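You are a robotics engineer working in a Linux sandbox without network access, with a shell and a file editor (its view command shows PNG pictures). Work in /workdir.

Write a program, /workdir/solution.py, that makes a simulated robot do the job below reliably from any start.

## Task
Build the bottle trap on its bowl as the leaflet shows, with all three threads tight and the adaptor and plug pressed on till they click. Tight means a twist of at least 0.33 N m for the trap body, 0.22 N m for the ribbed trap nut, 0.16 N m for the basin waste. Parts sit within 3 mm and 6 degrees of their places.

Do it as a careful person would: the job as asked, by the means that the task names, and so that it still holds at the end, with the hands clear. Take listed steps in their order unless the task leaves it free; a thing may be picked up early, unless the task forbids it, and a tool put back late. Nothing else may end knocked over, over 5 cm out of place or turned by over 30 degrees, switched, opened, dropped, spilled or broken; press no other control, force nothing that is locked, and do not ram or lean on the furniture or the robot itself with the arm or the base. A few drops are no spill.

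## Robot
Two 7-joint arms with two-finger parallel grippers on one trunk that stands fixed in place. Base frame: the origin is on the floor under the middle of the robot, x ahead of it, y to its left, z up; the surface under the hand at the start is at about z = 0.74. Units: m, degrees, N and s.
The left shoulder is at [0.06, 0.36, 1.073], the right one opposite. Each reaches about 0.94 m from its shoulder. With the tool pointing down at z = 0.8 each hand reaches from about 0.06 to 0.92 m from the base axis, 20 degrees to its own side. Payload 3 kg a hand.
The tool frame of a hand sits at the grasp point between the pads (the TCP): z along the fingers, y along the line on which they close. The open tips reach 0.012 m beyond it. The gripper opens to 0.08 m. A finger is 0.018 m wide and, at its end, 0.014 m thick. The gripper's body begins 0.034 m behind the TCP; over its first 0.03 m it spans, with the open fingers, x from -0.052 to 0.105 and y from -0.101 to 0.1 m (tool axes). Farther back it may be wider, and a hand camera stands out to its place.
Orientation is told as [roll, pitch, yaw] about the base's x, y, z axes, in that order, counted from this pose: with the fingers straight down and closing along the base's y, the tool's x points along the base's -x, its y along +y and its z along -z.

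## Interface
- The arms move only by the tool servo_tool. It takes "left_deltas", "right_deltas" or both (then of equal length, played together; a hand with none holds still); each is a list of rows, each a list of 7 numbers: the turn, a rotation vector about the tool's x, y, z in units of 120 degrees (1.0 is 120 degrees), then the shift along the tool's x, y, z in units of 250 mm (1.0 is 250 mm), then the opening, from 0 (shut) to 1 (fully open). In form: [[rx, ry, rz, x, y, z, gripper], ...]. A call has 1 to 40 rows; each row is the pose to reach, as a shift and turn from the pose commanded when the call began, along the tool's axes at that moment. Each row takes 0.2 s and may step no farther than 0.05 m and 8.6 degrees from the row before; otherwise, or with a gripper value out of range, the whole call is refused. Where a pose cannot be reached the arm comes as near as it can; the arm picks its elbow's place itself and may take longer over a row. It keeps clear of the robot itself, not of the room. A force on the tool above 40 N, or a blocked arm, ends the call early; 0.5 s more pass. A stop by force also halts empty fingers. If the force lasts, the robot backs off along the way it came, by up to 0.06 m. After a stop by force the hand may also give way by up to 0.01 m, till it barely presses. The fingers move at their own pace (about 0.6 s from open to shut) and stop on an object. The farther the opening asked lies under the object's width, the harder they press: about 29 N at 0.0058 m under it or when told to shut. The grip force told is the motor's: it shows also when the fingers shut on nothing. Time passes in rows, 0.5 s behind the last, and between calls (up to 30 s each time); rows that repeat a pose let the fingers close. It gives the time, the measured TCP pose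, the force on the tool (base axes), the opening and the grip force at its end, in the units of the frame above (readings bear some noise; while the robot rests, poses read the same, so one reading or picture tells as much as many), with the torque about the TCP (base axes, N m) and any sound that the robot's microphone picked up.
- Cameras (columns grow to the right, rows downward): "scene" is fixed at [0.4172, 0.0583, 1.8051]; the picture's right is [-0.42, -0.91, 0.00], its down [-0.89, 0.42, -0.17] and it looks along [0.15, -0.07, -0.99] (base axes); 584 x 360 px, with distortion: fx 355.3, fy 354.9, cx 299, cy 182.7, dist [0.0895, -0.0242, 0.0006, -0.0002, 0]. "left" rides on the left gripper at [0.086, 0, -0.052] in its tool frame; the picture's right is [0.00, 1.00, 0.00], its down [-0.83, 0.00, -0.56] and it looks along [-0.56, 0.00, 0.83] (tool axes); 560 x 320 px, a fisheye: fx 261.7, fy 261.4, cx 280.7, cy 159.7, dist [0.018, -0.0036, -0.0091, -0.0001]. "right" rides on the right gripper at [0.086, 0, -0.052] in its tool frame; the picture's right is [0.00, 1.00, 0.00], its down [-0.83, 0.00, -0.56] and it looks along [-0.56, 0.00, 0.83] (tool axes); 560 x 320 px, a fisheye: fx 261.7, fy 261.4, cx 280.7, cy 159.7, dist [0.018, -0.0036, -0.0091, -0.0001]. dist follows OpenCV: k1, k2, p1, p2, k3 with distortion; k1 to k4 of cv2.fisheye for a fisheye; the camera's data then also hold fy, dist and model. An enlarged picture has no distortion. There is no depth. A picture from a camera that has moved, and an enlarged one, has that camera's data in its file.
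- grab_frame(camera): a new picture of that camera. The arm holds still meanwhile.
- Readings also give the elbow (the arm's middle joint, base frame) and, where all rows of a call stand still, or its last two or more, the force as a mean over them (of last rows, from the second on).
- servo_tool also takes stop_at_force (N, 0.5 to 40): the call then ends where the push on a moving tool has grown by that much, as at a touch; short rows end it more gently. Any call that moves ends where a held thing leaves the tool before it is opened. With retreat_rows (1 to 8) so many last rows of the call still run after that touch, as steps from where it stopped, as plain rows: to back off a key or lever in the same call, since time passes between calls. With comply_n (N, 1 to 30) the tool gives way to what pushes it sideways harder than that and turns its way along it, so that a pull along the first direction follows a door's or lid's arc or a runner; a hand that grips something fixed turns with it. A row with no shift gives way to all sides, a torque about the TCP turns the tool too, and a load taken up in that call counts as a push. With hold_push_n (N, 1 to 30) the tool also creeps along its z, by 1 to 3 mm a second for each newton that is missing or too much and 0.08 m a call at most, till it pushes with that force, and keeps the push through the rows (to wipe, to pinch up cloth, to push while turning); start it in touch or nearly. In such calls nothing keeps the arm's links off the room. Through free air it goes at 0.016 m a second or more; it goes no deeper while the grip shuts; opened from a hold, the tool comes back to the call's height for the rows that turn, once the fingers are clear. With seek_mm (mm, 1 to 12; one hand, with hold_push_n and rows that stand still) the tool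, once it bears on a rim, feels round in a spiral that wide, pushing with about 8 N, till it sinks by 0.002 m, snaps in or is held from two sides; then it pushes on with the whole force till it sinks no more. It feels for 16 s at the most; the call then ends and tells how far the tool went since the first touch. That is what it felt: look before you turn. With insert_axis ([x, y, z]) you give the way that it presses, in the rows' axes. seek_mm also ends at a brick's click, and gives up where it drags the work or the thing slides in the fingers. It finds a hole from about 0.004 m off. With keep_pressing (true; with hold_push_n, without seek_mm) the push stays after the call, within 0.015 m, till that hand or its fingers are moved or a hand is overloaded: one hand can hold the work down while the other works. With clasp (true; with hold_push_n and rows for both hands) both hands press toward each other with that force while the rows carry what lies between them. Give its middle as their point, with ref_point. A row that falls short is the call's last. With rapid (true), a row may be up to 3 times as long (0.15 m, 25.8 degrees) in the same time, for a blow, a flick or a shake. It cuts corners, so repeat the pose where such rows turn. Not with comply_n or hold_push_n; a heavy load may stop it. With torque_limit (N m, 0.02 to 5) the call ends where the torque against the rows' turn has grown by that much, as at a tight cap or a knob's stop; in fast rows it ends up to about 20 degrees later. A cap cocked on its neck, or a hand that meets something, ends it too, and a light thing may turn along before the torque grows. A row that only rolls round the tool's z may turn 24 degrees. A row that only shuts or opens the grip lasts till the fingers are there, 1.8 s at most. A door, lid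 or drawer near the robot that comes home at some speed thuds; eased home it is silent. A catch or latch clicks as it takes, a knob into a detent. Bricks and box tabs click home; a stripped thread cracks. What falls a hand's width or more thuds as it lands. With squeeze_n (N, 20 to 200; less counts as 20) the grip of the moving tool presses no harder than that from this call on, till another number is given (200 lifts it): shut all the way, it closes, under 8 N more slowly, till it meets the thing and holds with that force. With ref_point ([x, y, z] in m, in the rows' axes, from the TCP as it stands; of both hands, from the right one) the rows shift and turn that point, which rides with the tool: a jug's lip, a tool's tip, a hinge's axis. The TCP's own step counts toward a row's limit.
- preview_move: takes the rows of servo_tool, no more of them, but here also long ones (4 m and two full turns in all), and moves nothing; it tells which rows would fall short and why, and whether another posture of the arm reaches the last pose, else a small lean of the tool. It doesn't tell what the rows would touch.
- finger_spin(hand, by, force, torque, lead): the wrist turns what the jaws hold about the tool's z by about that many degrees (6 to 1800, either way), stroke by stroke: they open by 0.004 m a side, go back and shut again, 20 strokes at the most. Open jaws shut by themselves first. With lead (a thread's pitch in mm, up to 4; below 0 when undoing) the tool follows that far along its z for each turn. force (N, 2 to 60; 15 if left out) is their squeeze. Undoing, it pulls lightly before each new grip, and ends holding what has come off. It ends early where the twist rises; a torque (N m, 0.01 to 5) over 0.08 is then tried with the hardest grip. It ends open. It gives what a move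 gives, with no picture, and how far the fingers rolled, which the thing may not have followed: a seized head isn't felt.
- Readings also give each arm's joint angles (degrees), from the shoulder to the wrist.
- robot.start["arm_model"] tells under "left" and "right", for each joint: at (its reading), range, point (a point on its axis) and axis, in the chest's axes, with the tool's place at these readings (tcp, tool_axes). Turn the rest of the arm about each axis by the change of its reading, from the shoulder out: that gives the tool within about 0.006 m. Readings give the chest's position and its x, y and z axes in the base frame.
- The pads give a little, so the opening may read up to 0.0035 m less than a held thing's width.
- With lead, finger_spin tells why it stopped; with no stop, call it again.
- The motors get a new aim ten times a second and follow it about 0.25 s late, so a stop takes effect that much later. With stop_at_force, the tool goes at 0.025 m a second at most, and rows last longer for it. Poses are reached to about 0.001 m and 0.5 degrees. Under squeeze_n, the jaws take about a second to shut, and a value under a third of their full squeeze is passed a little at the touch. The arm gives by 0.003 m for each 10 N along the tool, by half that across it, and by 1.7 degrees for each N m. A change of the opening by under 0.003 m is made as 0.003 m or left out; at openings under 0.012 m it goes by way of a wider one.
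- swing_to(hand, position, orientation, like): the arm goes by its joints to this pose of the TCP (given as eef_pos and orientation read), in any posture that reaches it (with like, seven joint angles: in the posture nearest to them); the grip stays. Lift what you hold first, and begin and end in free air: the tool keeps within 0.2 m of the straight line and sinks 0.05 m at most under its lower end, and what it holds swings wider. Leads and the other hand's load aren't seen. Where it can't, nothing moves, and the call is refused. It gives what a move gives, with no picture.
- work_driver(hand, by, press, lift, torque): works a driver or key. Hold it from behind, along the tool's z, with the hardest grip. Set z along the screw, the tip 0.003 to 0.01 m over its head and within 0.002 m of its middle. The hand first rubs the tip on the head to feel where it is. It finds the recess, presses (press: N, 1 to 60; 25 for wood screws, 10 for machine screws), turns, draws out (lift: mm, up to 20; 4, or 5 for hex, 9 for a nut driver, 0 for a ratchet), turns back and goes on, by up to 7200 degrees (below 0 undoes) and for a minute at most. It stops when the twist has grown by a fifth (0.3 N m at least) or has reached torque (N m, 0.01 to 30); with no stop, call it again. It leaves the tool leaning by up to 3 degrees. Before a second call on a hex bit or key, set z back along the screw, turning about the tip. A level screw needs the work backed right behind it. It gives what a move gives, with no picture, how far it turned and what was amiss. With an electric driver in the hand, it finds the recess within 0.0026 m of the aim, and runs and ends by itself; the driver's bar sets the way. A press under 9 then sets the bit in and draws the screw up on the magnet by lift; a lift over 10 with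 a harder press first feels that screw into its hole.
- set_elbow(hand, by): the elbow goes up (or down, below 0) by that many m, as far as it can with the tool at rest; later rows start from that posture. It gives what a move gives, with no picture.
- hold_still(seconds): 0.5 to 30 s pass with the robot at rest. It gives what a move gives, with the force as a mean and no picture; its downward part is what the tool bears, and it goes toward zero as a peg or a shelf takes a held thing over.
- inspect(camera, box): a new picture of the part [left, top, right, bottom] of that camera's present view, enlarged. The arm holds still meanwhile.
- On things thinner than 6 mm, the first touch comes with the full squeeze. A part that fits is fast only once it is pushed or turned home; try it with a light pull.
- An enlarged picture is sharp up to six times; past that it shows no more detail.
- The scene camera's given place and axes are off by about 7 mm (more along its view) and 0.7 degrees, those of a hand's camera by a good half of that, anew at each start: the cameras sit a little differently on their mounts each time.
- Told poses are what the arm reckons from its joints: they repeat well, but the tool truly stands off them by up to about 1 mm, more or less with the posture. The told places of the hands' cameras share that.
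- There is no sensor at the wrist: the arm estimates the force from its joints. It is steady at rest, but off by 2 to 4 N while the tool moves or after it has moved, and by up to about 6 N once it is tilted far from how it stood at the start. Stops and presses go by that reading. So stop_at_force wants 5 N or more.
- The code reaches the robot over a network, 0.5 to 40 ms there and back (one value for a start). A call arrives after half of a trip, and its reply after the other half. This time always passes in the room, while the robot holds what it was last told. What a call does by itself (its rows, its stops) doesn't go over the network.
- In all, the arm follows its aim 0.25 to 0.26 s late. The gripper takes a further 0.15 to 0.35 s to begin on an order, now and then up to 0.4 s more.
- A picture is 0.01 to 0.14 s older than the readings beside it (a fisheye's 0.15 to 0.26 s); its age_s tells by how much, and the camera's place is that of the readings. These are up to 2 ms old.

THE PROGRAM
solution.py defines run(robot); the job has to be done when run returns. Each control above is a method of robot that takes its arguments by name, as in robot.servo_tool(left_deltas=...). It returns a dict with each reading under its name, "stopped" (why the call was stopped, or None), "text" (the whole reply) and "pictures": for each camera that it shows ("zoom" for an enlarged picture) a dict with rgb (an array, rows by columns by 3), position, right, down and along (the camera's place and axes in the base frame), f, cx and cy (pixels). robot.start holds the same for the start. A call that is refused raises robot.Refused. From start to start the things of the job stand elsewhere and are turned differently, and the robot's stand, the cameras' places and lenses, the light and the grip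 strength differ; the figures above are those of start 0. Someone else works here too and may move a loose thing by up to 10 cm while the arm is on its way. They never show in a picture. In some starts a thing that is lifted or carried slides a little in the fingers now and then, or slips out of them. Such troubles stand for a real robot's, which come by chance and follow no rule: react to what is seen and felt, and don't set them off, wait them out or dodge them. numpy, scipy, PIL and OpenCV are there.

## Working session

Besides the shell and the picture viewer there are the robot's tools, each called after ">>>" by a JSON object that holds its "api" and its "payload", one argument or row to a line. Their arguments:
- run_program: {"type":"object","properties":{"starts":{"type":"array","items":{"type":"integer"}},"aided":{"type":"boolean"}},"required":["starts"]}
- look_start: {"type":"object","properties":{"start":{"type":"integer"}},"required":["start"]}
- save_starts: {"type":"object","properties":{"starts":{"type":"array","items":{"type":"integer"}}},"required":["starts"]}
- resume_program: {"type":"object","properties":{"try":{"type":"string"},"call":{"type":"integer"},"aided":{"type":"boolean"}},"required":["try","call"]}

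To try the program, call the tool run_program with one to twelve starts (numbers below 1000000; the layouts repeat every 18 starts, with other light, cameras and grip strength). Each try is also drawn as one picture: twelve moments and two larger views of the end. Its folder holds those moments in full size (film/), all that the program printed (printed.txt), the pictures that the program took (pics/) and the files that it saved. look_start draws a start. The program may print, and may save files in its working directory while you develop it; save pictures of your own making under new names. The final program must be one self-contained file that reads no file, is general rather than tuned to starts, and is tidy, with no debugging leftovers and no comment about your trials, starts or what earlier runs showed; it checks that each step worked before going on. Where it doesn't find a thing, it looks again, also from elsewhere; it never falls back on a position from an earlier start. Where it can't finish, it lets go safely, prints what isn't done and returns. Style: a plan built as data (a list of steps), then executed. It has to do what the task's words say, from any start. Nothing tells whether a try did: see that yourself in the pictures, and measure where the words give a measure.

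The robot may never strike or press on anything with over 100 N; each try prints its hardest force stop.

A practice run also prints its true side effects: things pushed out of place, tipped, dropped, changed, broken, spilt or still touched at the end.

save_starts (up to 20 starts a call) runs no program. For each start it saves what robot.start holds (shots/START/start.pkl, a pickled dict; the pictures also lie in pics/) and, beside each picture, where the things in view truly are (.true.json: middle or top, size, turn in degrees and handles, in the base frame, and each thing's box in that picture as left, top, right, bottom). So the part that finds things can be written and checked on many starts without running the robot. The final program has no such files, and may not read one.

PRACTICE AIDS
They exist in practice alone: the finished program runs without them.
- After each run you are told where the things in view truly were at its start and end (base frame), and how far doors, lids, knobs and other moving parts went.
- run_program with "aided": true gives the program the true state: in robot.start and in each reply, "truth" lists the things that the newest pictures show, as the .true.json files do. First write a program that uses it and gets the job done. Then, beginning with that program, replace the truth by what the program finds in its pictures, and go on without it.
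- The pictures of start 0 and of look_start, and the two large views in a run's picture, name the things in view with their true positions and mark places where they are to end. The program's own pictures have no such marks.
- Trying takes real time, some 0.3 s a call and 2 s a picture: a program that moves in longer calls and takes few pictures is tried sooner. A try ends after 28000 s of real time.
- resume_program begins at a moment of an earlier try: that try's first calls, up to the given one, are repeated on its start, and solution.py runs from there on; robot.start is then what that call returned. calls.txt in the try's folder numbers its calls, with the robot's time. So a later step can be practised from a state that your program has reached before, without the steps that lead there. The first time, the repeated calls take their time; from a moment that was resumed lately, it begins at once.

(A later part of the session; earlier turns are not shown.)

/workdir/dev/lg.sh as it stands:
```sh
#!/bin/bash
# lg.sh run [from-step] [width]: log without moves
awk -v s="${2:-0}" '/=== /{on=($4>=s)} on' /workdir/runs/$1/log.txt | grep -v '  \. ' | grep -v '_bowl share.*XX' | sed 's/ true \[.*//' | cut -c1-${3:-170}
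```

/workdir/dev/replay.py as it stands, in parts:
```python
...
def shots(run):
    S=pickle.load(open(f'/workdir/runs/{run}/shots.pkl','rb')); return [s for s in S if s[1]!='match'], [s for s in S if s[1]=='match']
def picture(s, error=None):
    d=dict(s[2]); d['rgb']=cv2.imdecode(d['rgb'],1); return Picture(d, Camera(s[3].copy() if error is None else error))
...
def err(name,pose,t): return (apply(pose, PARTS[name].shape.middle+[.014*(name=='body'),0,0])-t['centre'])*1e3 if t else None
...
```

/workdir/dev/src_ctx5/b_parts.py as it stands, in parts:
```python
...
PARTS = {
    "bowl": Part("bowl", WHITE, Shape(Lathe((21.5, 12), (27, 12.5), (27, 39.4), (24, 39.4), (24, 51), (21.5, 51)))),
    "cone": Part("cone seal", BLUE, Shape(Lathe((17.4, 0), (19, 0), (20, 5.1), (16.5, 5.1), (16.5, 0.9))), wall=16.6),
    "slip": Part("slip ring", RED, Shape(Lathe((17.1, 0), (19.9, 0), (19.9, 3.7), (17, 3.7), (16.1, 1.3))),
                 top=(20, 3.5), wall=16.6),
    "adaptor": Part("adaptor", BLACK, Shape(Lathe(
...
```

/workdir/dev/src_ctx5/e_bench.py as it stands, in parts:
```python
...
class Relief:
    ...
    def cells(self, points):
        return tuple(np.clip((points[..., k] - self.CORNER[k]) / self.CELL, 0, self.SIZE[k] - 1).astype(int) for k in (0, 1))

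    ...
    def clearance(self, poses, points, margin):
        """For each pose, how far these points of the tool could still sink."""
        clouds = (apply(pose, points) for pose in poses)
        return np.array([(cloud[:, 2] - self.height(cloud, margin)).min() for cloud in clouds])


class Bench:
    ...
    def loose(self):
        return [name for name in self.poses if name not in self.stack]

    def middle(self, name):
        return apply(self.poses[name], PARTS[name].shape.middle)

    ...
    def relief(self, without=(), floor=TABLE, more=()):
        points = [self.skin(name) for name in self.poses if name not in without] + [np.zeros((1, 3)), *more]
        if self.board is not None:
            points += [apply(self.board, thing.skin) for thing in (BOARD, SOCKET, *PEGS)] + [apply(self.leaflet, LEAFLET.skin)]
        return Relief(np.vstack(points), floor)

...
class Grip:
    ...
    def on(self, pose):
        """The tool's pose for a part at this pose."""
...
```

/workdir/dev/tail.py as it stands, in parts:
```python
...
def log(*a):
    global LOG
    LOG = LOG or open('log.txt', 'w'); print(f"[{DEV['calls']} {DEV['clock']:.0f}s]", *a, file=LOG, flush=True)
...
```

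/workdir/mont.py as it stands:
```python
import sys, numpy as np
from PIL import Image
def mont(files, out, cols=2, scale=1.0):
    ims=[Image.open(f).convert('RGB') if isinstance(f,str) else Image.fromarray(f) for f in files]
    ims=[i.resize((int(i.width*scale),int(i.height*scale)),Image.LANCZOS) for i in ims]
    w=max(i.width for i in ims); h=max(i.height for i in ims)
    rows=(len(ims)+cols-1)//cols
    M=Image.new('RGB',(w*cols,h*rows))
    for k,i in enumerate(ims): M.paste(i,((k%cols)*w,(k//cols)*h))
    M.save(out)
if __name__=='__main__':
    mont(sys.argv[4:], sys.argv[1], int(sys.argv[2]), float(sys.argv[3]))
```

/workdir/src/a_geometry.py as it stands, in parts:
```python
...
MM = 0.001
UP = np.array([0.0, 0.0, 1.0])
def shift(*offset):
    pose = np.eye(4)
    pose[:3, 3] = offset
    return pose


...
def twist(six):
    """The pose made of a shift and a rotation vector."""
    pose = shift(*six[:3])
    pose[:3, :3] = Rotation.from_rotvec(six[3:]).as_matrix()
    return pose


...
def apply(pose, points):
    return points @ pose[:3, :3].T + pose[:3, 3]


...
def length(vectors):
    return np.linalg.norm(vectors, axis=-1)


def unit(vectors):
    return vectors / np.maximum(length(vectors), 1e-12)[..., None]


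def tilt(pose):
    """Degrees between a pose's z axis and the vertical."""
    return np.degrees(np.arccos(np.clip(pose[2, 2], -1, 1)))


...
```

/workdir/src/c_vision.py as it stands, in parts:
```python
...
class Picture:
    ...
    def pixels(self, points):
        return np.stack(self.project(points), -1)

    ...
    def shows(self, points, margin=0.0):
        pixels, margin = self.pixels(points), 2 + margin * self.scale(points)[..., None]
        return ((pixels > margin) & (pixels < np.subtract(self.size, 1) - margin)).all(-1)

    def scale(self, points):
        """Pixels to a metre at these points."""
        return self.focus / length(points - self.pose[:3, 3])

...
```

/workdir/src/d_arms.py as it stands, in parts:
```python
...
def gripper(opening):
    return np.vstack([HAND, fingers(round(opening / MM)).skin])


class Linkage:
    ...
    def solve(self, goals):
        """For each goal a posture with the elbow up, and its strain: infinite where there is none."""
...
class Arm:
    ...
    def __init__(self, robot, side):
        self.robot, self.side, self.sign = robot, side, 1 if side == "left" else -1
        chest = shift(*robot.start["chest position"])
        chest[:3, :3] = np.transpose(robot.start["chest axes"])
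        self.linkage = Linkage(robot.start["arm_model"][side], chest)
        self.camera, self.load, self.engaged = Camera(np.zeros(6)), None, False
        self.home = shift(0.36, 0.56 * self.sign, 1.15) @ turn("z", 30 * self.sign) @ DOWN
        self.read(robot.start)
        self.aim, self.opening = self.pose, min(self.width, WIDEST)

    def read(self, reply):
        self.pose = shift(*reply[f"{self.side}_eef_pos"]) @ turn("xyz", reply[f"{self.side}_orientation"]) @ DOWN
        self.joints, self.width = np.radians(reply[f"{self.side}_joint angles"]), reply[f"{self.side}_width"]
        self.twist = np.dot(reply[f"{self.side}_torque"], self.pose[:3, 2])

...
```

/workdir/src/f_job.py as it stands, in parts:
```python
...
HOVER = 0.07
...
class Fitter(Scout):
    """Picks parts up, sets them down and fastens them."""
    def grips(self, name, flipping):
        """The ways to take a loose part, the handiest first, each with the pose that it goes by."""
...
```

View /workdir/view/a.png

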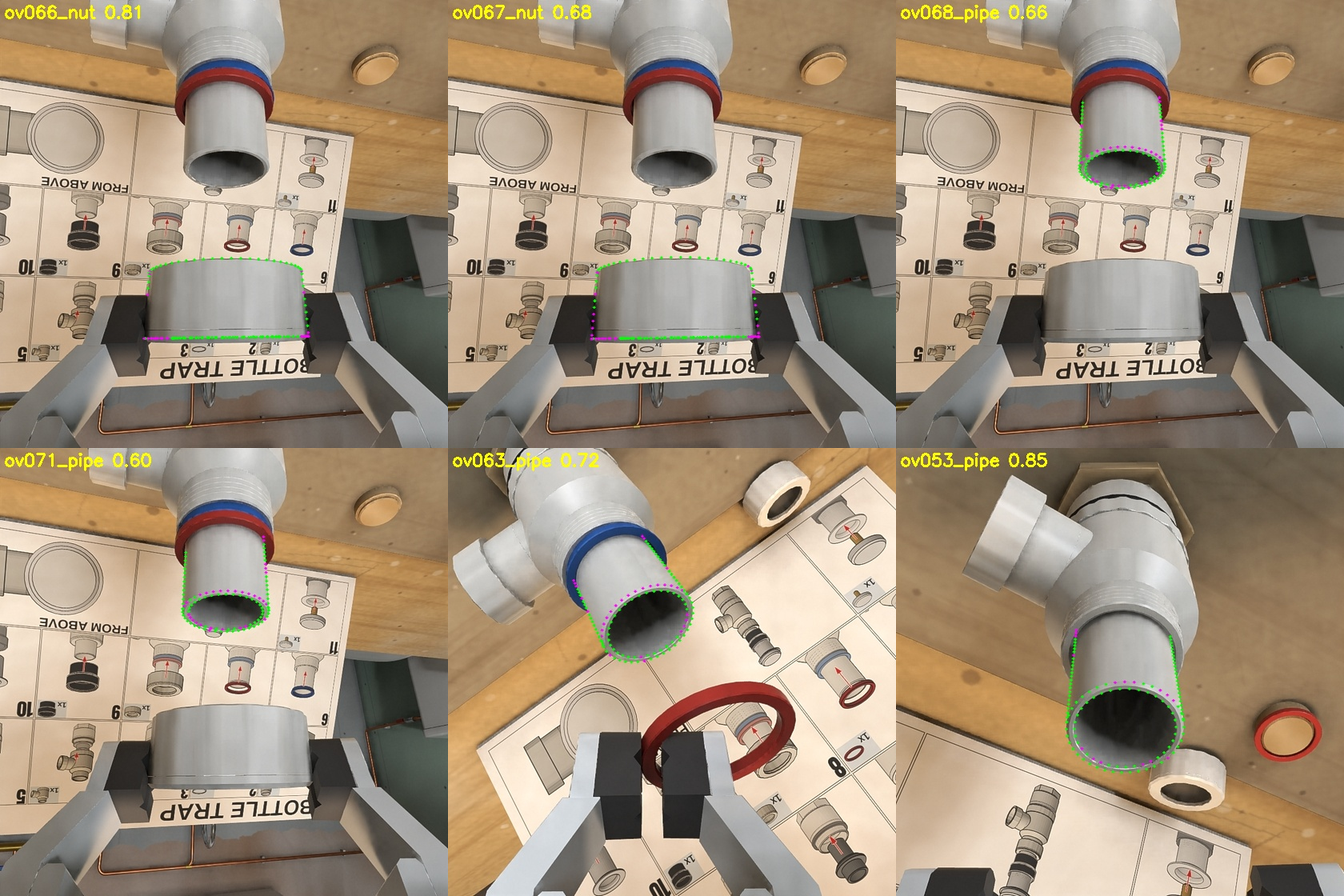

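```bash
cd /workdir && cat > dev/r7.py <<'E'
exec(open('/workdir/dev/replay.py').read())
import re
ONTO=dict(seal='bowl',dip='bowl',body='dip',pipe='body',cone='pipe',slip='pipe',nut='pipe',adaptor='pipe',waste='adaptor',plug='waste')
for run in sys.argv[1:]:
    P,M=shots(run); L=open(f'/workdir/runs/{run}/log.txt').read().split('\n')
    by={}
    for m in M: by.setdefault(m[0],[]).append(m)
    for call,ms in by.items():
        names=[m[2].split('_')[1] for m in ms]
        if len(ms)>=2 and ONTO.get(names[0])==names[-1] and ms[0][-1] and ms[-1][-1]:
            held=ms[0]
            if len(ms)==3:
                eye=(held[3]@twist(held[4]))[:3,3]; g=ms[1][5][0]
                if ms[1][9]+0.1+0.2*(unit(g[:3,3]-eye)@g[:3,2])**8>held[9]: held=ms[1]
            o=ms[-1]; n=names[-1]; eye=(o[3]@twist(o[4]))[:3,3]; mouth=apply(o[10],UP*PARTS[n].shape.height)
            s=unit((mouth-eye)*[1,1,0]); lat=np.cross(UP,s); el=np.degrees(np.arctan2((eye-mouth)[2],length((eye-mouth)[:2])))
            R=np.array([s,lat,UP]); eh=R@err(names[0],held[10],held[-1]); eo=R@err(n,o[10],o[-1]); ep=R@err(n,o[5][0],o[-1]); e0=R@err(names[0],ms[0][5][0],held[-1])
            touches=[l for l in L if 'TOUCH' in l and call<int(l[1:].split()[0])<=call+3]
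            print(run[-3:],call,f'{names[0]:8s} el {el:3.0f} held {eh} (grip {e0}) onto {eo} prior {ep} net {(eo-eh)[:2]} netprior {(ep-eh)[:2]} sh {held[9]:.2f} {o[9]:.2f}',len(touches))
E
python3 dev/r7.py $(ls runs | grep ^035) | sort -k3,3 -s | grep -v ' seal \| dip \| body ' | sed 's/  */ /g'
```

```text
198 230 adaptor el 54 held [-0.2 -0.4 -0.3] (grip [-0. 0.1 -0.2]) onto [-0.3 -0.3 -0.8] prior [ 0.1 0. -0.8] net [-0. 0.1] netprior [0.3 0.4] sh 0.51 0.60 0
199 306 adaptor el 56 held [ 1.1 -0.6 -0. ] (grip [ 0.7 -0.1 -0.8]) onto [ 0.3 -0.7 0.3] prior [ 3. -0.6 -2.4] net [-0.9 -0.2] netprior [1.9 0. ] sh 0.54 0.66 1
204 307 adaptor el 54 held [ 0.4 -0. -0.1] (grip [ 0.8 -0.9 3.9]) onto [ 0.9 -0.2 -0.1] prior [-0.1 0.1 -0.1] net [ 0.5 -0.2] netprior [-0.5 0.1] sh 0.54 0.59 0
205 270 adaptor el 55 held [ 0.6 -0.1 -0.9] (grip [ 0.9 -0. 13.9]) onto [ 0.1 0.4 -1. ] prior [ 0.3 -0.2 -1. ] net [-0.4 0.6] netprior [-0.3 -0.1] sh 0.62 0.56 1
207 237 adaptor el 56 held [-0.4 0. -0.2] (grip [-0.4 0.5 -0.5]) onto [ 0.4 -0.4 -0.9] prior [ 0.1 -0.7 -0.9] net [ 0.8 -0.4] netprior [ 0.5 -0.7] sh 0.63 0.63 1
208 253 adaptor el 55 held [-0.4 -0.1 -1.4] (grip [-0.3 0. -1.1]) onto [-0.5 0.1 -2.7] prior [-1. -0.6 -2.7] net [-0.1 0.2] netprior [-0.6 -0.5] sh 0.61 0.60 0
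209 227 adaptor el 57 held [-0.6 0.8 -1. ] (grip [-0.5 1.7 -1. ]) onto [-0.9 0.2 -1.6] prior [-0.6 1.2 -1.6] net [-0.2 -0.6] netprior [0.1 0.4] sh 0.50 0.68 0
211 244 adaptor el 54 held [-0.4 0.7 1.9] (grip [ 0.2 0.9 -0.3]) onto [ 0.9 0.7 -0.8] prior [ 0.2 -0.3 -0.9] net [ 1.3 -0. ] netprior [ 0.6 -1. ] sh 0.55 0.61 1
198 161 cone el 52 held [ 0.5 0.4 -0.1] (grip [ 0.5 -0.3 0.2]) onto [-0.1 -0.8 -0.8] prior [ 0.3 -1.9 -0.8] net [-0.7 -1.1] netprior [-0.3 -2.3] sh 0.85 0.70 1
199 174 cone el 51 held [ 1.6 -0.2 0.3] (grip [0.5 0.2 0.4]) onto [ 0.7 -0.8 0.2] prior [ 0.2 -0.6 -2.4] net [-0.9 -0.6] netprior [-1.4 -0.4] sh 0.80 0.65 1
202 159 cone el 50 held [ 1.6 0.1 -1.1] (grip [0.3 0.5 0.2]) onto [-0.2 0.2 0.6] prior [-0.3 -0.6 0.6] net [-1.8 0.1] netprior [-1.9 -0.7] sh 0.75 0.66 1
203 158 cone el 50 held [-1.1 0.3 0.2] (grip [-0.7 0.3 0.1]) onto [-0.8 -0. -1.1] prior [-0.9 -0.6 -1.1] net [ 0.2 -0.3] netprior [ 0.1 -0.9] sh 0.75 0.75 1
204 237 cone el 50 held [ 0.3 0.4 -0.3] (grip [0.2 0.7 0. ]) onto [ 0.6 -0.5 -0.1] prior [-0. -0.3 -0.1] net [ 0.3 -0.9] netprior [-0.3 -0.7] sh 0.83 0.78 1
205 188 cone el 50 held [ 1.6 0.8 -2.2] (grip [-0.1 0.4 0.5]) onto [ 1.2 0.5 -1. ] prior [ 0.3 -0.8 -1. ] net [-0.4 -0.3] netprior [-1.4 -1.6] sh 0.78 0.75 1
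207 164 cone el 49 held [ 1.1 -0.3 -1.3] (grip [ 0.3 -0.5 -0.3]) onto [-0.2 -0.1 -0.9] prior [-0.9 -0.3 -0.9] net [-1.3 0.3] netprior [-2. -0.] sh 0.80 0.68 1
208 183 cone el 50 held [ 1.3 0.2 -2.3] (grip [0.5 0.3 0.1]) onto [ 0.1 0.6 -2.6] prior [-0.4 0.8 -2.7] net [-1.2 0.5] netprior [-1.7 0.6] sh 0.83 0.63 1
209 154 cone el 52 held [ 1. 0.6 -0.9] (grip [1.7 1. 1. ]) onto [-0.6 0.4 1. ] prior [ 0.8 0.4 -1.6] net [-1.5 -0.2] netprior [-0.2 -0.2] sh 0.86 0.71 1
210 193 cone el 50 held [-0.2 -0.4 -0.5] (grip [-0.3 -0.1 0.2]) onto [-0.7 -1.1 0.4] prior [ 0.4 -1.1 0.4] net [-0.5 -0.7] netprior [ 0.6 -0.7] sh 0.77 0.70 1
211 171 cone el 50 held [-0.2 -0.1 -0.5] (grip [0.2 0.3 0.1]) onto [ 0.8 -0. -0.9] prior [ 0.6 -0.5 -0.9] net [0.9 0. ] netprior [ 0.7 -0.4] sh 0.82 0.71 1
198 192 nut el 50 held [ 0.2 -0.3 -0.5] (grip [-0.2 -0.4 -1.2]) onto [-0. 0.1 -0.8] prior [-0.1 0.2 -0.8] net [-0.2 0.4] netprior [-0.3 0.5] sh 0.63 0.69 1
199 217 nut el 41 held [-2. -0.6 2.1] (grip [-2.4 -0.4 -0.9]) onto [ 1.9 -0.5 -0. ] prior [ 1.3 -0.6 -2.4] net [3.9 0.1] netprior [ 3.3 -0. ] sh 0.57 0.61 2
199 231 nut el 39 held [ 1.5 -1.2 1.2] (grip [-1. -0.7 2.2]) onto [ 5.5 0.1 -0.1] prior [ 0.9 -0.2 -2.4] net [4. 1.3] netprior [-0.6 0.9] sh 0.57 0.41 2
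199 245 nut el 40 held [ 1.1 -1.1 1.2] (grip [ 1.6 -1.1 1.1]) onto [ 4.7 0.1 -0. ] prior [ 5.7 0.1 -2.4] net [3.7 1.3] netprior [4.6 1.3] sh 0.54 0.46 2
199 259 nut el 38 held [ 0.6 -0.2 1.2] (grip [ 0.6 -0.3 1.1]) onto [-1.1 2.8 -0.1] prior [-2.9 5. -2.4] net [-1.7 3. ] netprior [-3.6 5.2] sh 0.64 0.42 1
204 268 nut el 52 held [-0. 0.8 -1.1] (grip [-0.1 1.1 -1.2]) onto [ 0. 0.1 -0.2] prior [ 0.3 -0.3 -0.1] net [ 0. -0.6] netprior [ 0.3 -1. ] sh 0.66 0.73 1
205 221 nut el 62 held [-0.5 -0.1 -1.2] (grip [ 1.2 -0.3 2.7]) onto [-0.4 -0.6 -0.9] prior [-0.2 0.4 -1. ] net [ 0.2 -0.5] netprior [0.3 0.5] sh 0.81 0.88 0
207 195 nut el 53 held [ 0.4 -0.3 -0.6] (grip [ 0.1 -0.5 -0.9]) onto [ 0. -0.6 -0.9] prior [ 1.1 0.5 -0.9] net [-0.4 -0.3] netprior [0.7 0.8] sh 0.70 0.62 1
208 213 nut el 52 held [-0.4 0.2 0. ] (grip [-0.3 0.3 0.2]) onto [-0.6 0. -0. ] prior [-0.7 0.1 -2.7] net [-0.2 -0.2] netprior [-0.3 -0.1] sh 0.66 0.73 1
209 186 nut el 54 held [-1.4 0.3 -0.8] (grip [-1.3 0.2 -0.7]) onto [-1.3 0.4 -1.6] prior [-0.4 0.2 -1.6] net [0.1 0.1] netprior [ 1. -0.1] sh 0.70 0.72 2
210 240 nut el 29 held [ 0.6 -0.8 1.2] (grip [-1. -0.4 1.7]) onto [ 2.4 -1.1 0.5] prior [ 1.6 -0.9 0.4] net [ 1.8 -0.3] netprior [ 1. -0.1] sh 0.81 0.66 2
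210 254 nut el 28 held [ 0.1 -0.8 1.7] (grip [ 0.1 -0.7 1.5]) onto [ 2.8 -1.7 0.5] prior [ 2.5 -0.9 0.4] net [ 2.7 -0.9] netprior [ 2.5 -0.1] sh 0.78 0.60 2
210 268 nut el 28 held [ 0.3 -0.7 1.7] (grip [ 0.2 -0.8 1.8]) onto [ 3.1 -0.9 0.5] prior [ 3.2 -0.9 0.4] net [ 2.8 -0.3] netprior [ 2.9 -0.2] sh 0.77 0.62 2
211 203 nut el 52 held [ 0.2 -0.2 -0.9] (grip [ 0.3 -0.1 -1.2]) onto [ 0.2 -0.4 -0.9] prior [ 0.8 -0.5 -0.9] net [-0. -0.2] netprior [ 0.7 -0.3] sh 0.60 0.64 0
198 144 pipe el 62 held [ 0.6 -0.2 -0.2] (grip [ 0.6 -0.1 0. ]) onto [-0.4 -0.3 -1.1] prior [-0. 0.4 -1. ] net [-1. -0.1] netprior [-0.6 0.6] sh 0.68 0.39 1
199 156 pipe el 64 held [-0.2 -0.6 -0.6] (grip [-0. -0.4 -0.1]) onto [ 1.1 0.1 -3.1] prior [ 0.6 0.4 -0.3] net [1.3 0.6] netprior [0.8 1. ] sh 0.61 0.47 1
202 141 pipe el 63 held [ 1.4 -0.5 0.3] (grip [ 1. 0.1 -0.1]) onto [ 0.5 -0.5 -0.9] prior [ 0.7 0.8 -0.8] net [-0.9 -0.1] netprior [-0.7 1.2] sh 0.55 0.47 1
203 140 pipe el 61 held [-0.7 -0.9 -0.7] (grip [-0.8 -0.4 -0.7]) onto [-0.9 -0.4 -1.9] prior [ 0.2 -0.6 -1.9] net [-0.2 0.4] netprior [0.9 0.2] sh 0.42 0.42 0
204 220 pipe el 20 held [ 0.4 -0.1 0.1] (grip [ 0.4 -0.1 0.1]) onto [ 0.1 1.1 -0.4] prior [ 0.5 -0.1 -0.5] net [-0.3 1.2] netprior [0.1 0. ] sh 0.73 0.69 1
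205 170 pipe el 63 held [ 0.7 -0.4 -0.9] (grip [ 0.6 -0.2 -0.9]) onto [ 0.8 1.4 -1.9] prior [-0. 0.7 -1.8] net [0.1 1.8] netprior [-0.7 1. ] sh 0.64 0.46 1
207 146 pipe el 63 held [-1.2 0.5 -0.3] (grip [-1. 0.7 -0.3]) onto [-1.1 -0.6 -1.4] prior [-0.3 -0.9 -1.5] net [ 0.1 -1.1] netprior [ 0.9 -1.4] sh 0.64 0.49 0
208 166 pipe el 63 held [-0.7 0.6 -0.9] (grip [-0.6 0.9 -0.9]) onto [-0.8 1. -2.8] prior [ 0.3 0.4 -2.9] net [-0.1 0.4] netprior [ 1. -0.3] sh 0.52 0.47 0
209 136 pipe el 64 held [-0.5 0.3 -0.7] (grip [ 0.6 0.2 -0.3]) onto [ 0.3 0.1 -1.8] prior [ 0.8 0.7 -1.8] net [ 0.8 -0.2] netprior [1.3 0.4] sh 0.69 0.49 2
210 162 pipe el 61 held [ 1.2 -0.7 0.9] (grip [ 0.7 -0.1 -0.8]) onto [ 1. -1.8 -1. ] prior [ 0.8 -1.3 -1. ] net [-0.2 -1.1] netprior [-0.4 -0.5] sh 0.67 0.49 1
211 154 pipe el 63 held [-0. 0.2 -0.2] (grip [ 0. 0. -0.2]) onto [-0.2 0. -0.3] prior [ 0.6 0.9 -0.3] net [-0.2 -0.1] netprior [0.6 0.7] sh 0.65 0.46 0
198 314 plug el 56 held [-0.4 -0.2 0.9] (grip [-0.7 -0.6 0.3]) onto [ 0.9 -0.6 -0.3] prior [-0.8 0.2 -0.4] net [ 1.3 -0.4] netprior [-0.4 0.4] sh 0.82 0.65 1
199 416 plug el 56 held [ 0.7 -0.5 1.4] (grip [0.4 0.3 0.2]) onto [-0.2 -0. 1.6] prior [-0.9 0.1 -1. ] net [-1. 0.5] netprior [-1.7 0.6] sh 0.82 0.69 1
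205 358 plug el 46 held [ 0.7 -0.8 -0.1] (grip [ 0.3 -0.9 -0.6]) onto [ 1. -1.2 -0.5] prior [ 0.2 1.1 -0.4] net [ 0.3 -0.4] netprior [-0.4 1.9] sh 0.69 0.76 1
207 325 plug el 57 held [ 0. -0.8 0.5] (grip [-0.1 -1.2 0.5]) onto [-0.3 0. -0.3] prior [-0.3 0.8 -0.2] net [-0.3 0.8] netprior [-0.3 1.6] sh 0.75 0.74 1
208 337 plug el 56 held [-0.2 0.6 0. ] (grip [-0.4 0.9 -0.4]) onto [ 0.6 0.5 -1.6] prior [-0.2 -1. -1.7] net [ 0.8 -0.1] netprior [ 0. -1.5] sh 0.81 0.67 1
209 325 plug el 48 held [ 0.2 -0.3 0.1] (grip [ 0. -0. -0.4]) onto [-0.3 -0.2 0.3] prior [-0.5 0.8 0.4] net [-0.5 0.1] netprior [-0.6 1.2] sh 0.68 0.70 1
211 333 plug el 56 held [-0.7 -0. 0.4] (grip [-0.6 0.3 0.6]) onto [-0.9 0.6 1.2] prior [-0.1 1.2 1.3] net [-0.1 0.6] netprior [0.7 1.3] sh 0.79 0.68 1
198 176 slip el 49 held [ 0.3 -0.3 -0.9] (grip [-0. -0.7 -1.5]) onto [-0.3 -0.1 -0.8] prior [ 0. 0.4 -0.8] net [-0.7 0.3] netprior [-0.3 0.7] sh 0.83 0.72 0
199 202 slip el 49 held [ 1. -0.8 0.4] (grip [ 0.7 -0.9 0.2]) onto [ 1.3 -0.3 0.1] prior [ 1. -0.5 -2.4] net [0.4 0.6] netprior [0. 0.3] sh 0.85 0.69 0
202 175 slip el 50 held [ 1.9 -1.1 0. ] (grip [ 0.5 -0.4 -1. ]) onto [ 0. -0.9 0.6] prior [-0.2 0. 0.6] net [-1.9 0.1] netprior [-2.1 1.1] sh 0.84 0.77 1
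203 174 slip el 48 held [ 0.1 -0.4 -0.2] (grip [-0.8 -0.3 -3.4]) onto [-0.6 -0.5 -1.1] prior [-0.5 0.6 -1.1] net [-0.7 -0.1] netprior [-0.5 1.1] sh 0.58 0.58 0
204 252 slip el 48 held [ 2.1 -0.2 -0.7] (grip [ 2.1 -0.7 -0.6]) onto [ 0.3 0.2 -0.1] prior [ 0.6 0.4 -0.1] net [-1.7 0.4] netprior [-1.5 0.6] sh 0.76 0.71 0
205 204 slip el 48 held [ 0.1 -0.7 -0.5] (grip [-0.4 -0.3 -1.1]) onto [ 0.2 -0.3 -1. ] prior [ 1.3 1.1 -1. ] net [0.2 0.4] netprior [1.2 1.8] sh 0.80 0.65 0
207 179 slip el 47 held [ 1.7 -0.6 -0.7] (grip [-0.9 -0.7 -1. ]) onto [ 1. -0.4 -0.9] prior [ 0.9 -0.2 -0.9] net [-0.7 0.1] netprior [-0.8 0.3] sh 0.77 0.71 0
208 198 slip el 49 held [ 1.2 0.2 -0.7] (grip [ 0.8 0.5 -1.2]) onto [-0.6 0.3 -0.1] prior [-0.1 1.2 -2.7] net [-1.8 0.1] netprior [-1.3 1.1] sh 0.83 0.75 0
209 170 slip el 49 held [ 0.5 -0.8 -0.5] (grip [-0.1 -1. -1.5]) onto [-0.7 -0.5 1. ] prior [-0.7 -0.4 -1.6] net [-1.2 0.3] netprior [-1.2 0.4] sh 0.72 0.69 0
210 225 slip el 43 held [ 1.2 -0.3 0.5] (grip [ 0.1 -1.1 -2.9]) onto [ 1.8 -0.2 0.4] prior [ 0.9 -0.9 0.4] net [0.5 0.1] netprior [-0.3 -0.6] sh 0.85 0.72 1
211 187 slip el 49 held [ 0.6 0.7 -0.3] (grip [ 0.3 1. -1. ]) onto [ 0.9 0.3 -0.8] prior [ 0.7 0.5 -0.9] net [ 0.3 -0.4] netprior [ 0. -0.2] sh 0.84 0.72 0
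198 256 waste el 60 held [-0.1 -0.1 -0.2] (grip [-0.5 -0.8 -1.1]) onto [-0.6 0.1 -1.5] prior [-0.5 -0. -1.5] net [-0.5 0.2] netprior [-0.4 0.1] sh 0.64 0.59 1
199 359 waste el 60 held [-0.5 0. -1.1] (grip [-0.2 0.2 -0.6]) onto [-0.8 0.3 -2. ] prior [-0.5 0.1 -1.9] net [-0.4 0.3] netprior [-0. 0.] sh 0.69 0.63 0
204 334 waste el 57 held [ 0.5 -0.6 0.4] (grip [ 0.4 -0.9 -0.2]) onto [-0.6 0.3 -0.7] prior [-0.4 0.4 -0.6] net [-1.1 0.9] netprior [-1. 1.] sh 0.65 0.60 1
205 296 waste el 58 held [ 0.2 -1.2 -0.1] (grip [-0. -1.3 -0.7]) onto [-0.6 -0.4 -1.2] prior [-0.4 -0.2 -1.3] net [-0.8 0.8] netprior [-0.6 1. ] sh 0.76 0.67 0
207 263 waste el 56 held [ 0.7 -0.1 0.3] (grip [ 0.6 -0.2 -0.4]) onto [ 0.9 0.5 -1.1] prior [ 0.9 0.6 -1.1] net [0.2 0.6] netprior [0.3 0.8] sh 0.74 0.61 1
208 279 waste el 58 held [ 0.3 -0.6 0.7] (grip [ 0.1 -0.1 -0. ]) onto [-0.5 -0.7 0.2] prior [-0.7 -0.1 -2.4] net [-0.8 -0. ] netprior [-1. 0.5] sh 0.74 0.60 1
209 253 waste el 51 held [0.2 0.4 1.1] (grip [ 0.4 0.2 -0.9]) onto [ 0.2 0.2 -1.1] prior [-1.6 -0.2 -1.2] net [ 0. -0.3] netprior [-1.8 -0.7] sh 0.72 0.63 1
211 270 waste el 59 held [ 0.6 0. -0.8] (grip [ 1. 0.2 -0.9]) onto [-0.7 -0.7 -0.8] prior [-0.5 -0.3 -0.8] net [-1.4 -0.7] netprior [-1.1 -0.3] sh 0.73 0.62 0
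```

```bash
cd /workdir && cat > dev/st.py <<'E'
exec(open('/workdir/dev/replay.py').read())
class Fake:
    def __init__(s, start): s.start = start
def load(run, k):
    S=pickle.load(open(f'/workdir/runs/{run}/state{k}.pkl','rb')); n=int(run.split('start')[1])
    start=pickle.load(open(f'/workdir/shots/{n%18}/start.pkl','rb')); start['arm_model']=S['start']['arm_model']
    F=Fitter(Fake(start)); F.bench.__dict__.update(S['bench']); return F, S
def plot(B, out, extra=()):
    R=B.relief().heights; im=cv2.applyColorMap(np.uint8(np.clip((R-.73)/.2,0,1)*255),cv2.COLORMAP_TURBO)
    for pts in extra:
        i,j=B.relief().cells(pts); im[i,j]=255
    im=cv2.resize(im[50:450,150:750][::-1,::-1],None,fx=2,fy=2,interpolation=cv2.INTER_NEAREST)
    for n in B.poses:
        x,y,_=B.middle(n); cv2.putText(im,n,(int((0.6-y)*1000),int((1.0-x)*1000)),0,.5,(255,255,255),1)
    cv2.imwrite(out,im)
E
cat > dev/r8.py <<'E'
exec(open('/workdir/dev/st.py').read())
fs=[]
for run,k,name in (('035_start201',4,'body'),('035_start202',9,'nut'),('035_start203',9,'nut')):
    F,S=load(run,k); B=F.bench; plot(B,f'view/p{run[-3:]}.png'); fs.append(f'view/p{run[-3:]}.png')
    print(run,{n:(B.middle(n)*1e3).round().tolist() for n in B.loose()}, B.board[:3,3], B.leaflet[:3,3], tilt(B.poses[name]))
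    ways=F.grips(name,False); poses=np.array([g.on(p) for g,p in ways]); pts=gripper(ways[0][0].opening)
    a=B.relief().clearance(poses,pts,2*MM); b=B.relief([name]).clearance(poses,pts,6*MM)
    st=[arm.linkage.solve(np.r_[poses,shift(0,0,HOVER)@poses])[1].reshape(2,-1).mean(0) for arm in F.arms]
    ok=np.isfinite(np.minimum(*st))
    for i in sorted(np.where(ok)[0],key=lambda i:-min(a[i],b[i]))[:8]: print('  ',ways[i][0].lean,ways[i][0].across.round(2),round(a[i]*1e3,1),round(b[i]*1e3,1),st[0][i],st[1][i])
    print(' unreachable but clear:',[(ways[i][0].lean,ways[i][0].across.round(1).tolist()) for i in np.where(~ok&(np.minimum(a,b)>.0015))[0]][:12])
E
python3 dev/r8.py; python3 mont.py view/a.png 2 0.65 view/p201.png view/p202.png view/p203.png; dev/lg.sh 035_start201 3 | head -40
```

```text
035_start201 {'cone': [423.0, -150.0, 764.0], 'slip': [594.0, 150.0, 763.0], 'adaptor': [618.0, -257.0, 770.0], 'body': [352.0, -296.0, 778.0], 'waste': [595.0, 363.0, 776.0], 'nut': [439.0, 72.0, 761.0], 'plug': [425.0, 378.0, 769.0], 'pipe': [510.0, -165.0, 796.0]} [ 0.5 -0.   0.8] [ 0.7 -0.   0.7] 92.97674210890324
   -75 [ 0.9 -0.5  0. ] 15.1 15.1 2.008676601044707 inf
   -75 [ 1.  -0.3  0. ] 14.7 14.7 2.0933519418755715 inf
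   -90 [ 1.  -0.3  0. ] 10.4 15.8 0.618243350557085 inf
   -90 [ 0.9 -0.5  0. ] 10.4 16.3 0.573810794338071 inf
 unreachable but clear: [(-45, [1.0, -0.3, 0.0]), (-45, [0.9, -0.5, 0.0]), (-60, [1.0, -0.3, 0.0]), (60, [-1.0, 0.3, 0.0]), (-60, [0.9, -0.5, 0.0]), (60, [-0.9, 0.5, 0.0]), (-30, [1.0, -0.3, 0.0]), (-30, [0.9, -0.5, 0.0]), (75, [-1.0, 0.3, 0.0]), (75, [-0.9, 0.5, 0.0]), (90, [-1.0, 0.3, 0.0]), (90, [-0.9, 0.5, 0.0])]
035_start202 {'adaptor': [390.0, -373.0, 770.0], 'waste': [516.0, 178.0, 776.0], 'plug': [552.0, 312.0, 769.0], 'nut': [657.0, -98.0, 759.0]} [ 0.5 -0.1  0.8] [ 0.7 -0.   0.7] 21.92745098991637
   -15 [-0.3  1.   0. ] 6.1 -15.4 1.8749665786047107 0.05059768477190565
   45 [-0.3 -1.   0. ] -8.2 -15.4 1.0035280013394399 0.4660967941076366
   -15 [0. 1. 0.] -13.8 -17.0 1.5126553145215533 0.02459991126884599
   45 [-0. -1.  0.] -13.3 -20.5 0.18272333384012507 1.563539331811743
   45 [-0.5 -0.9  0. ] -13.9 -20.8 1.6591807204310713 0.24625080732563023
   -30 [-0.5  0.9  0. ] -12.3 -22.7 1.5285057827413173 0.28005278815425017
   -15 [0.3 1.  0. ] -22.2 -25.6 1.332211099334085 0.00622556377783484
   0 [0. 1. 0.] -18.7 -26.5 inf 0.20947895661415616
 unreachable but clear: []
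035_start203 {'adaptor': [603.0, -296.0, 770.0], 'waste': [539.0, 320.0, 776.0], 'nut': [764.0, -112.0, 761.0], 'plug': [779.0, 220.0, 769.0]} [ 0.7 -0.1  0.8] [ 0.8 -0.1  0.7] 1.4787793334710982e-06
   0 [-0.7 -0.7  0. ] -0.3 -8.1 inf 0.572053438167293
   0 [-0.9 -0.5  0. ] -16.9 -24.7 inf 0.5723348341257287
   0 [-0.5 -0.9  0. ] -23.7 -28.9 inf 0.5745915502967862
   0 [0. 1. 0.] -29.4 -29.4 inf 0.5770465952921473
   0 [-0.3  1.   0. ] 7.0 -29.4 inf 0.5738353208557712
   -15 [-0.9 -0.5  0. ] -29.4 -34.8 inf 1.0597396283314808
   0 [-0. -1.  0.] -31.5 -39.3 inf 0.5796302050728571
   0 [ 0.3 -1.   0. ] -31.5 -39.3 inf 0.8994309292250671
 unreachable but clear: []
[103 284s] === 3 make room round the bowl (try 0) real 597s cpu 57s
[103 284s] choose pipe ('left', 0, 0, [-0.5, 0.87, 0.0])
[107 298s] ov042_pipe share 0.91 moved [ 0.2 -0.3  0.7] err [ 0.5 -0.3  0.3] tilt 0/0
[113 310s] ov043_pipe share 0.65 moved [-0.2  0.6  0.7] err [0.6 0.2 0.5] tilt 1/0
[113 310s] ov044_pipe share 0.59 moved [-0.   0.5  0.4] err [0.2 0.  0.3] tilt 0/0
[117 316s] === 4 put the trap body onto the dip tube (try 0) real 658s cpu 60s
[117 316s] choose body None
[117 316s] choose body None
[117 316s] choose body None
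[117 316s] MISHAP there is no way to take the trap body
[117 316s] === 4 put the trap body onto the dip tube (try 1) real 658s cpu 61s
[117 316s] choose body None
[117 316s] choose body None
[117 316s] choose body None
[117 316s] MISHAP there is no way to take the trap body
[117 316s] === 4 put the trap body onto the dip tube (try 2) real 659s cpu 61s
[117 316s] choose body None
[117 316s] choose body None
[117 316s] choose body None
[117 316s] MISHAP there is no way to take the trap body
[117 316s] === 4 put the trap body onto the dip tube (try 3) real 660s cpu 62s
[117 316s] choose body None
[117 316s] choose body None
[117 316s] choose body None
[117 316s] MISHAP there is no way to take the trap body
[117 316s] === 4 put the trap body onto the dip tube (try 4) real 660s cpu 62s
[117 316s] choose body None
[117 316s] choose body None
[117 316s] choose body None
[117 316s] MISHAP there is no way to take the trap body
[117 316s] === 4 put the trap body onto the dip tube (try 5) real 661s cpu 63s
[117 316s] choose body None
[117 316s] choose body None
[117 316s] choose body None
[117 316s] MISHAP there is no way to take the trap body
[118 327s] END real 670s cpu 64s
```

View /workdir/view/a.png

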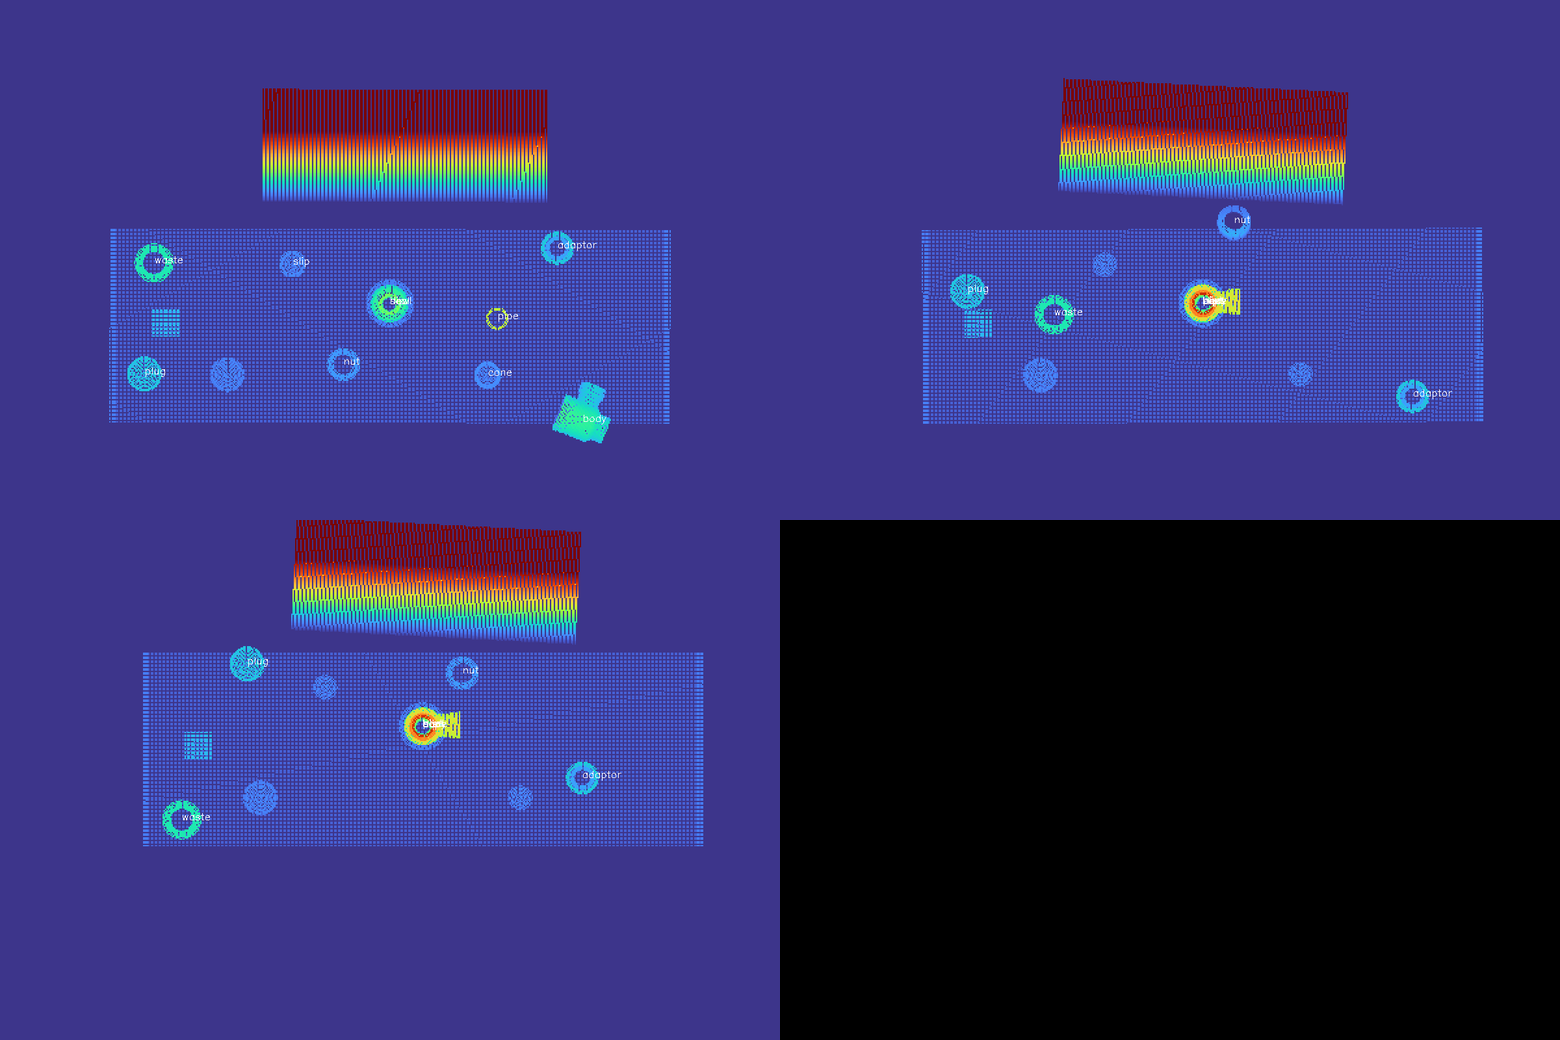

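```bash
cd /workdir && grep -h 'calibrated left' runs/035_*/log.txt | sed 's/.*leaflet/leaflet/'; python3 - <<'E'
import json,glob
for s in (4,5):
    for f in glob.glob(f'/workdir/shots/{s}/pics/*scene*.true.json'):
        d=json.load(open(f)); d=d if isinstance(d,list) else d.get('things',d.get('truth'))
        for t in d:
            if 'leaf' in t['name'] or 'board' in t['name']: print(s,t)
E
dev/lg.sh 035_start204 15 | head -60; ls runs/035_start204/film runs/035_start204/pics | tail -40
```

```text
leaflet [856.2 -93.9 740. ] [0.936, -0.086, 0.873]
leaflet [780.6 -14.2 740. ] [0.881, -0.017, 0.873]
leaflet [697.2 -22.8 740. ] [0.792, -0.026, 0.873]
leaflet [703.3 -47.5 740. ] [0.8, -0.05, 0.873]
leaflet [827.9 -66.9 740. ] [0.925, -0.069, 0.873]
leaflet [738.  -9. 740.] [0.83, -0.006, 0.873]
leaflet [904.5  56.  740. ] [0.992, 0.06, 0.873]
leaflet [739.   46.6 740. ] [0.825, 0.057, 0.873]
leaflet [800.4 -11.4 740. ] [0.897, -0.016, 0.873]
leaflet [866.8 -99.6 740. ] [0.95, -0.093, 0.873]
leaflet [859.9  -0.3 740. ] [0.95, 0.0, 0.873]
leaflet [ 671.1 -255.8  740. ] [0.764, -0.207, 0.873]
4 {'name': 'bottle trap leaflet', 'centre': [0.8, -0.05, 0.873], 'size': [0.42, 0.193, 0.265], 'yaw': -90.0, 'tilt': 0, 'foot_top_z': [0.74, 1.005], 'box': [113, 57, 271, 249]}
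4 {'name': 'bottle trap board', 'centre': [0.498, -0.05, 0.759], 'size': [0.86, 0.296, 0.039], 'yaw': -90.0, 'tilt': 0, 'foot_top_z': [0.74, 0.779], 'box': [118, 114, 421, 369]}
5 {'name': 'bottle trap board', 'centre': [0.648, -0.05, 0.759], 'size': [0.86, 0.296, 0.039], 'yaw': -90.0, 'tilt': 0, 'foot_top_z': [0.74, 0.779], 'box': [236, 88, 456, 367]}
5 {'name': 'bottle trap leaflet', 'centre': [0.925, -0.069, 0.873], 'size': [0.42, 0.193, 0.265], 'yaw': -92.0, 'tilt': 0, 'foot_top_z': [0.74, 1.005], 'box': [356, 46, 518, 239]}
[383 1137s] === 15 put the plug onto the basin waste (try 0) real 2748s cpu 99s
[383 1137s] choose plug ('left', 0, 0, [0.97, 0.26, 0.0])
[386 1145s] ov103_plug share 0.90 moved [0.4 0.3 0.6] err [ 0.2 -0.1  0.4] tilt 0/0
[391 1155s] MISHAP the plug slipped out of the fingers
[391 1155s] === 15 put the plug onto the basin waste (try 1) real 2777s cpu 101s
[395 1162s] hunt plug x1 0.00 0s err [ -26.  -123.   -19.6] tilt 2/49
[395 1162s] hunt plug x74 0.00 2s err [ -27.3 -123.5  -17.1] tilt 18/49
[408 1191s] hunt plug x1 0.00 0s err [ -27.  -123.5  -19.8] tilt 1/49
[408 1191s] hunt plug x74 0.00 9s err [ -26.9 -122.7  -17.8] tilt 13/49
[422 1226s] hunt plug x1 0.00 0s err [ -28.5 -124.3  -14.9] tilt 5/49
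[422 1226s] hunt plug x74 0.00 8s err [ -28.3 -123.1  -15.7] tilt 15/49
[436 1264s] hunt plug x1 0.00 0s err [ -26.5 -128.5  -15.8] tilt 8/49
[436 1264s] hunt plug x74 0.28 8s err [-0.5 -1.5  0.4] tilt 49/49
[436 1264s] MISHAP the plug is not in sight
[436 1264s] === 15 put the plug onto the basin waste (try 2) real 2974s cpu 133s
[441 1286s] hunt plug x1 0.00 0s err [ -26.3 -122.8  -18.8] tilt 2/49
[441 1286s] hunt plug x74 0.00 2s err [ -25.2 -127.3  -24.2] tilt 11/49
[454 1310s] hunt plug x1 0.00 0s err [ -26.3 -124.3  -16.8] tilt 7/49
[454 1310s] hunt plug x74 0.00 8s err [ -25.4 -123.5  -18.1] tilt 10/49
[468 1348s] hunt plug x1 0.00 0s err [ -26.6 -129.   -15.8] tilt 3/49
[468 1348s] hunt plug x74 0.26 9s err [-0.8 -2.   1.3] tilt 49/49
[482 1385s] hunt plug x1 0.15 0s err [ 159.6 -356.2   15.5] tilt 2/49
[482 1385s] hunt plug x74 0.00 9s err [ -25.3 -124.8  -22.6] tilt 11/49
[482 1385s] MISHAP the plug is not in sight
[482 1385s] === 15 put the plug onto the basin waste (try 3) real 3175s cpu 167s
[487 1407s] hunt plug x1 0.00 0s err [ -25.9 -123.4  -19.3] tilt 1/49
[487 1407s] hunt plug x74 0.00 2s err [ -28.  -123.8  -16. ] tilt 18/49
[500 1436s] hunt plug x1 0.15 0s err [ 158.3 -356.    16.1] tilt 3/49
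[500 1436s] hunt plug x74 0.00 9s err [ -24.6 -124.3  -21.8] tilt 3/49
[514 1469s] hunt plug x1 0.00 0s err [ -25.9 -125.1  -21.1] tilt 2/49
[514 1469s] hunt plug x74 0.00 9s err [ -28.4 -124.6  -15.9] tilt 5/49
[528 1505s] hunt plug x1 0.00 0s err [ -26.8 -128.2  -16.2] tilt 3/49
[528 1505s] hunt plug x74 0.27 8s err [-0.4 -1.4 -0. ] tilt 49/49
[528 1505s] MISHAP the plug is not in sight
[528 1505s] === 15 put the plug onto the basin waste (try 4) real 3361s cpu 200s
[533 1526s] hunt plug x1 0.00 0s err [ -25.2 -125.3  -21.9] tilt 0/49
[533 1526s] hunt plug x74 0.00 2s err [ -26.5 -122.4  -16.4] tilt 17/49
[546 1553s] hunt plug x1 0.00 0s err [ -26.5 -129.3  -15.8] tilt 3/49
[546 1553s] hunt plug x74 0.28 8s err [-0.1 -1.1 -1.2] tilt 49/49
[560 1590s] hunt plug x1 0.00 0s err [ -26.4 -122.7  -17.6] tilt 3/49
[560 1590s] hunt plug x74 0.00 8s err [ -21.1 -121.6  -10.3] tilt 14/49
[574 1621s] hunt plug x1 0.00 0s err [ -28.2 -124.7  -17.1] tilt 6/49
[574 1621s] hunt plug x74 0.00 8s err [ -28.2 -124.7  -17.1] tilt 6/49
[574 1621s] MISHAP the plug is not in sight
[574 1621s] END real 3524s cpu 232s
583_zoom.json
583_zoom.png
585_zoom.json
585_zoom.png
587_zoom.json
587_zoom.png
589_zoom.json
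589_zoom.png
591_zoom.json
591_zoom.png
594_zoom.json
594_zoom.png
596_zoom.json
596_zoom.png
598_zoom.json
598_zoom.png
602_zoom.json
602_zoom.png
604_zoom.json
604_zoom.png
606_zoom.json
606_zoom.png
609_zoom.json
609_zoom.png
611_zoom.json
611_zoom.png
613_zoom.json
613_zoom.png
616_zoom.json
616_zoom.png
618_zoom.json
618_zoom.png
620_zoom.json
620_zoom.png
623_zoom.json
623_zoom.png
625_zoom.json
625_zoom.png
627_zoom.json
627_zoom.png
```

```bash
cd /workdir && cat > dev/r9.py <<'E'
exec(open('/workdir/dev/st.py').read())
P,M=shots('035_start204'); c=np.array([.497,.375,.767]); fs=[]
for s in P:
    if 391<s[0]<437:
        pic=picture(s)
        if pic.shows(c,.02):
            u,v=pic.pixels(c)[0].astype(int); im=pic.rgb.copy(); e=im.copy(); e[pic.edge]=(0,255,255)
            crop=lambda a: cv2.getRectSubPix(a,(160,160),(float(u),float(v)))
            cv2.imwrite(f'view/q{s[0]}.png',cv2.resize(np.vstack([crop(im),crop(e)]),None,fx=2,fy=2)[...,::-1]); fs.append(f'view/q{s[0]}.png'); print(s[0],pic.scale(c))
mont('view/a.png',5,1,fs) if 0 else __import__('os').system('python3 mont.py view/a.png 5 1 '+' '.join(fs))
E
python3 dev/r9.py
```

```text
393 1670.6981111316652
395 1545.9344373948738
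397 1075.5366785855567
399 1241.7437168196707
411 1195.8698799361487
413 1206.3584149832052
425 1298.6740994208187
427 1143.9961039442999
```

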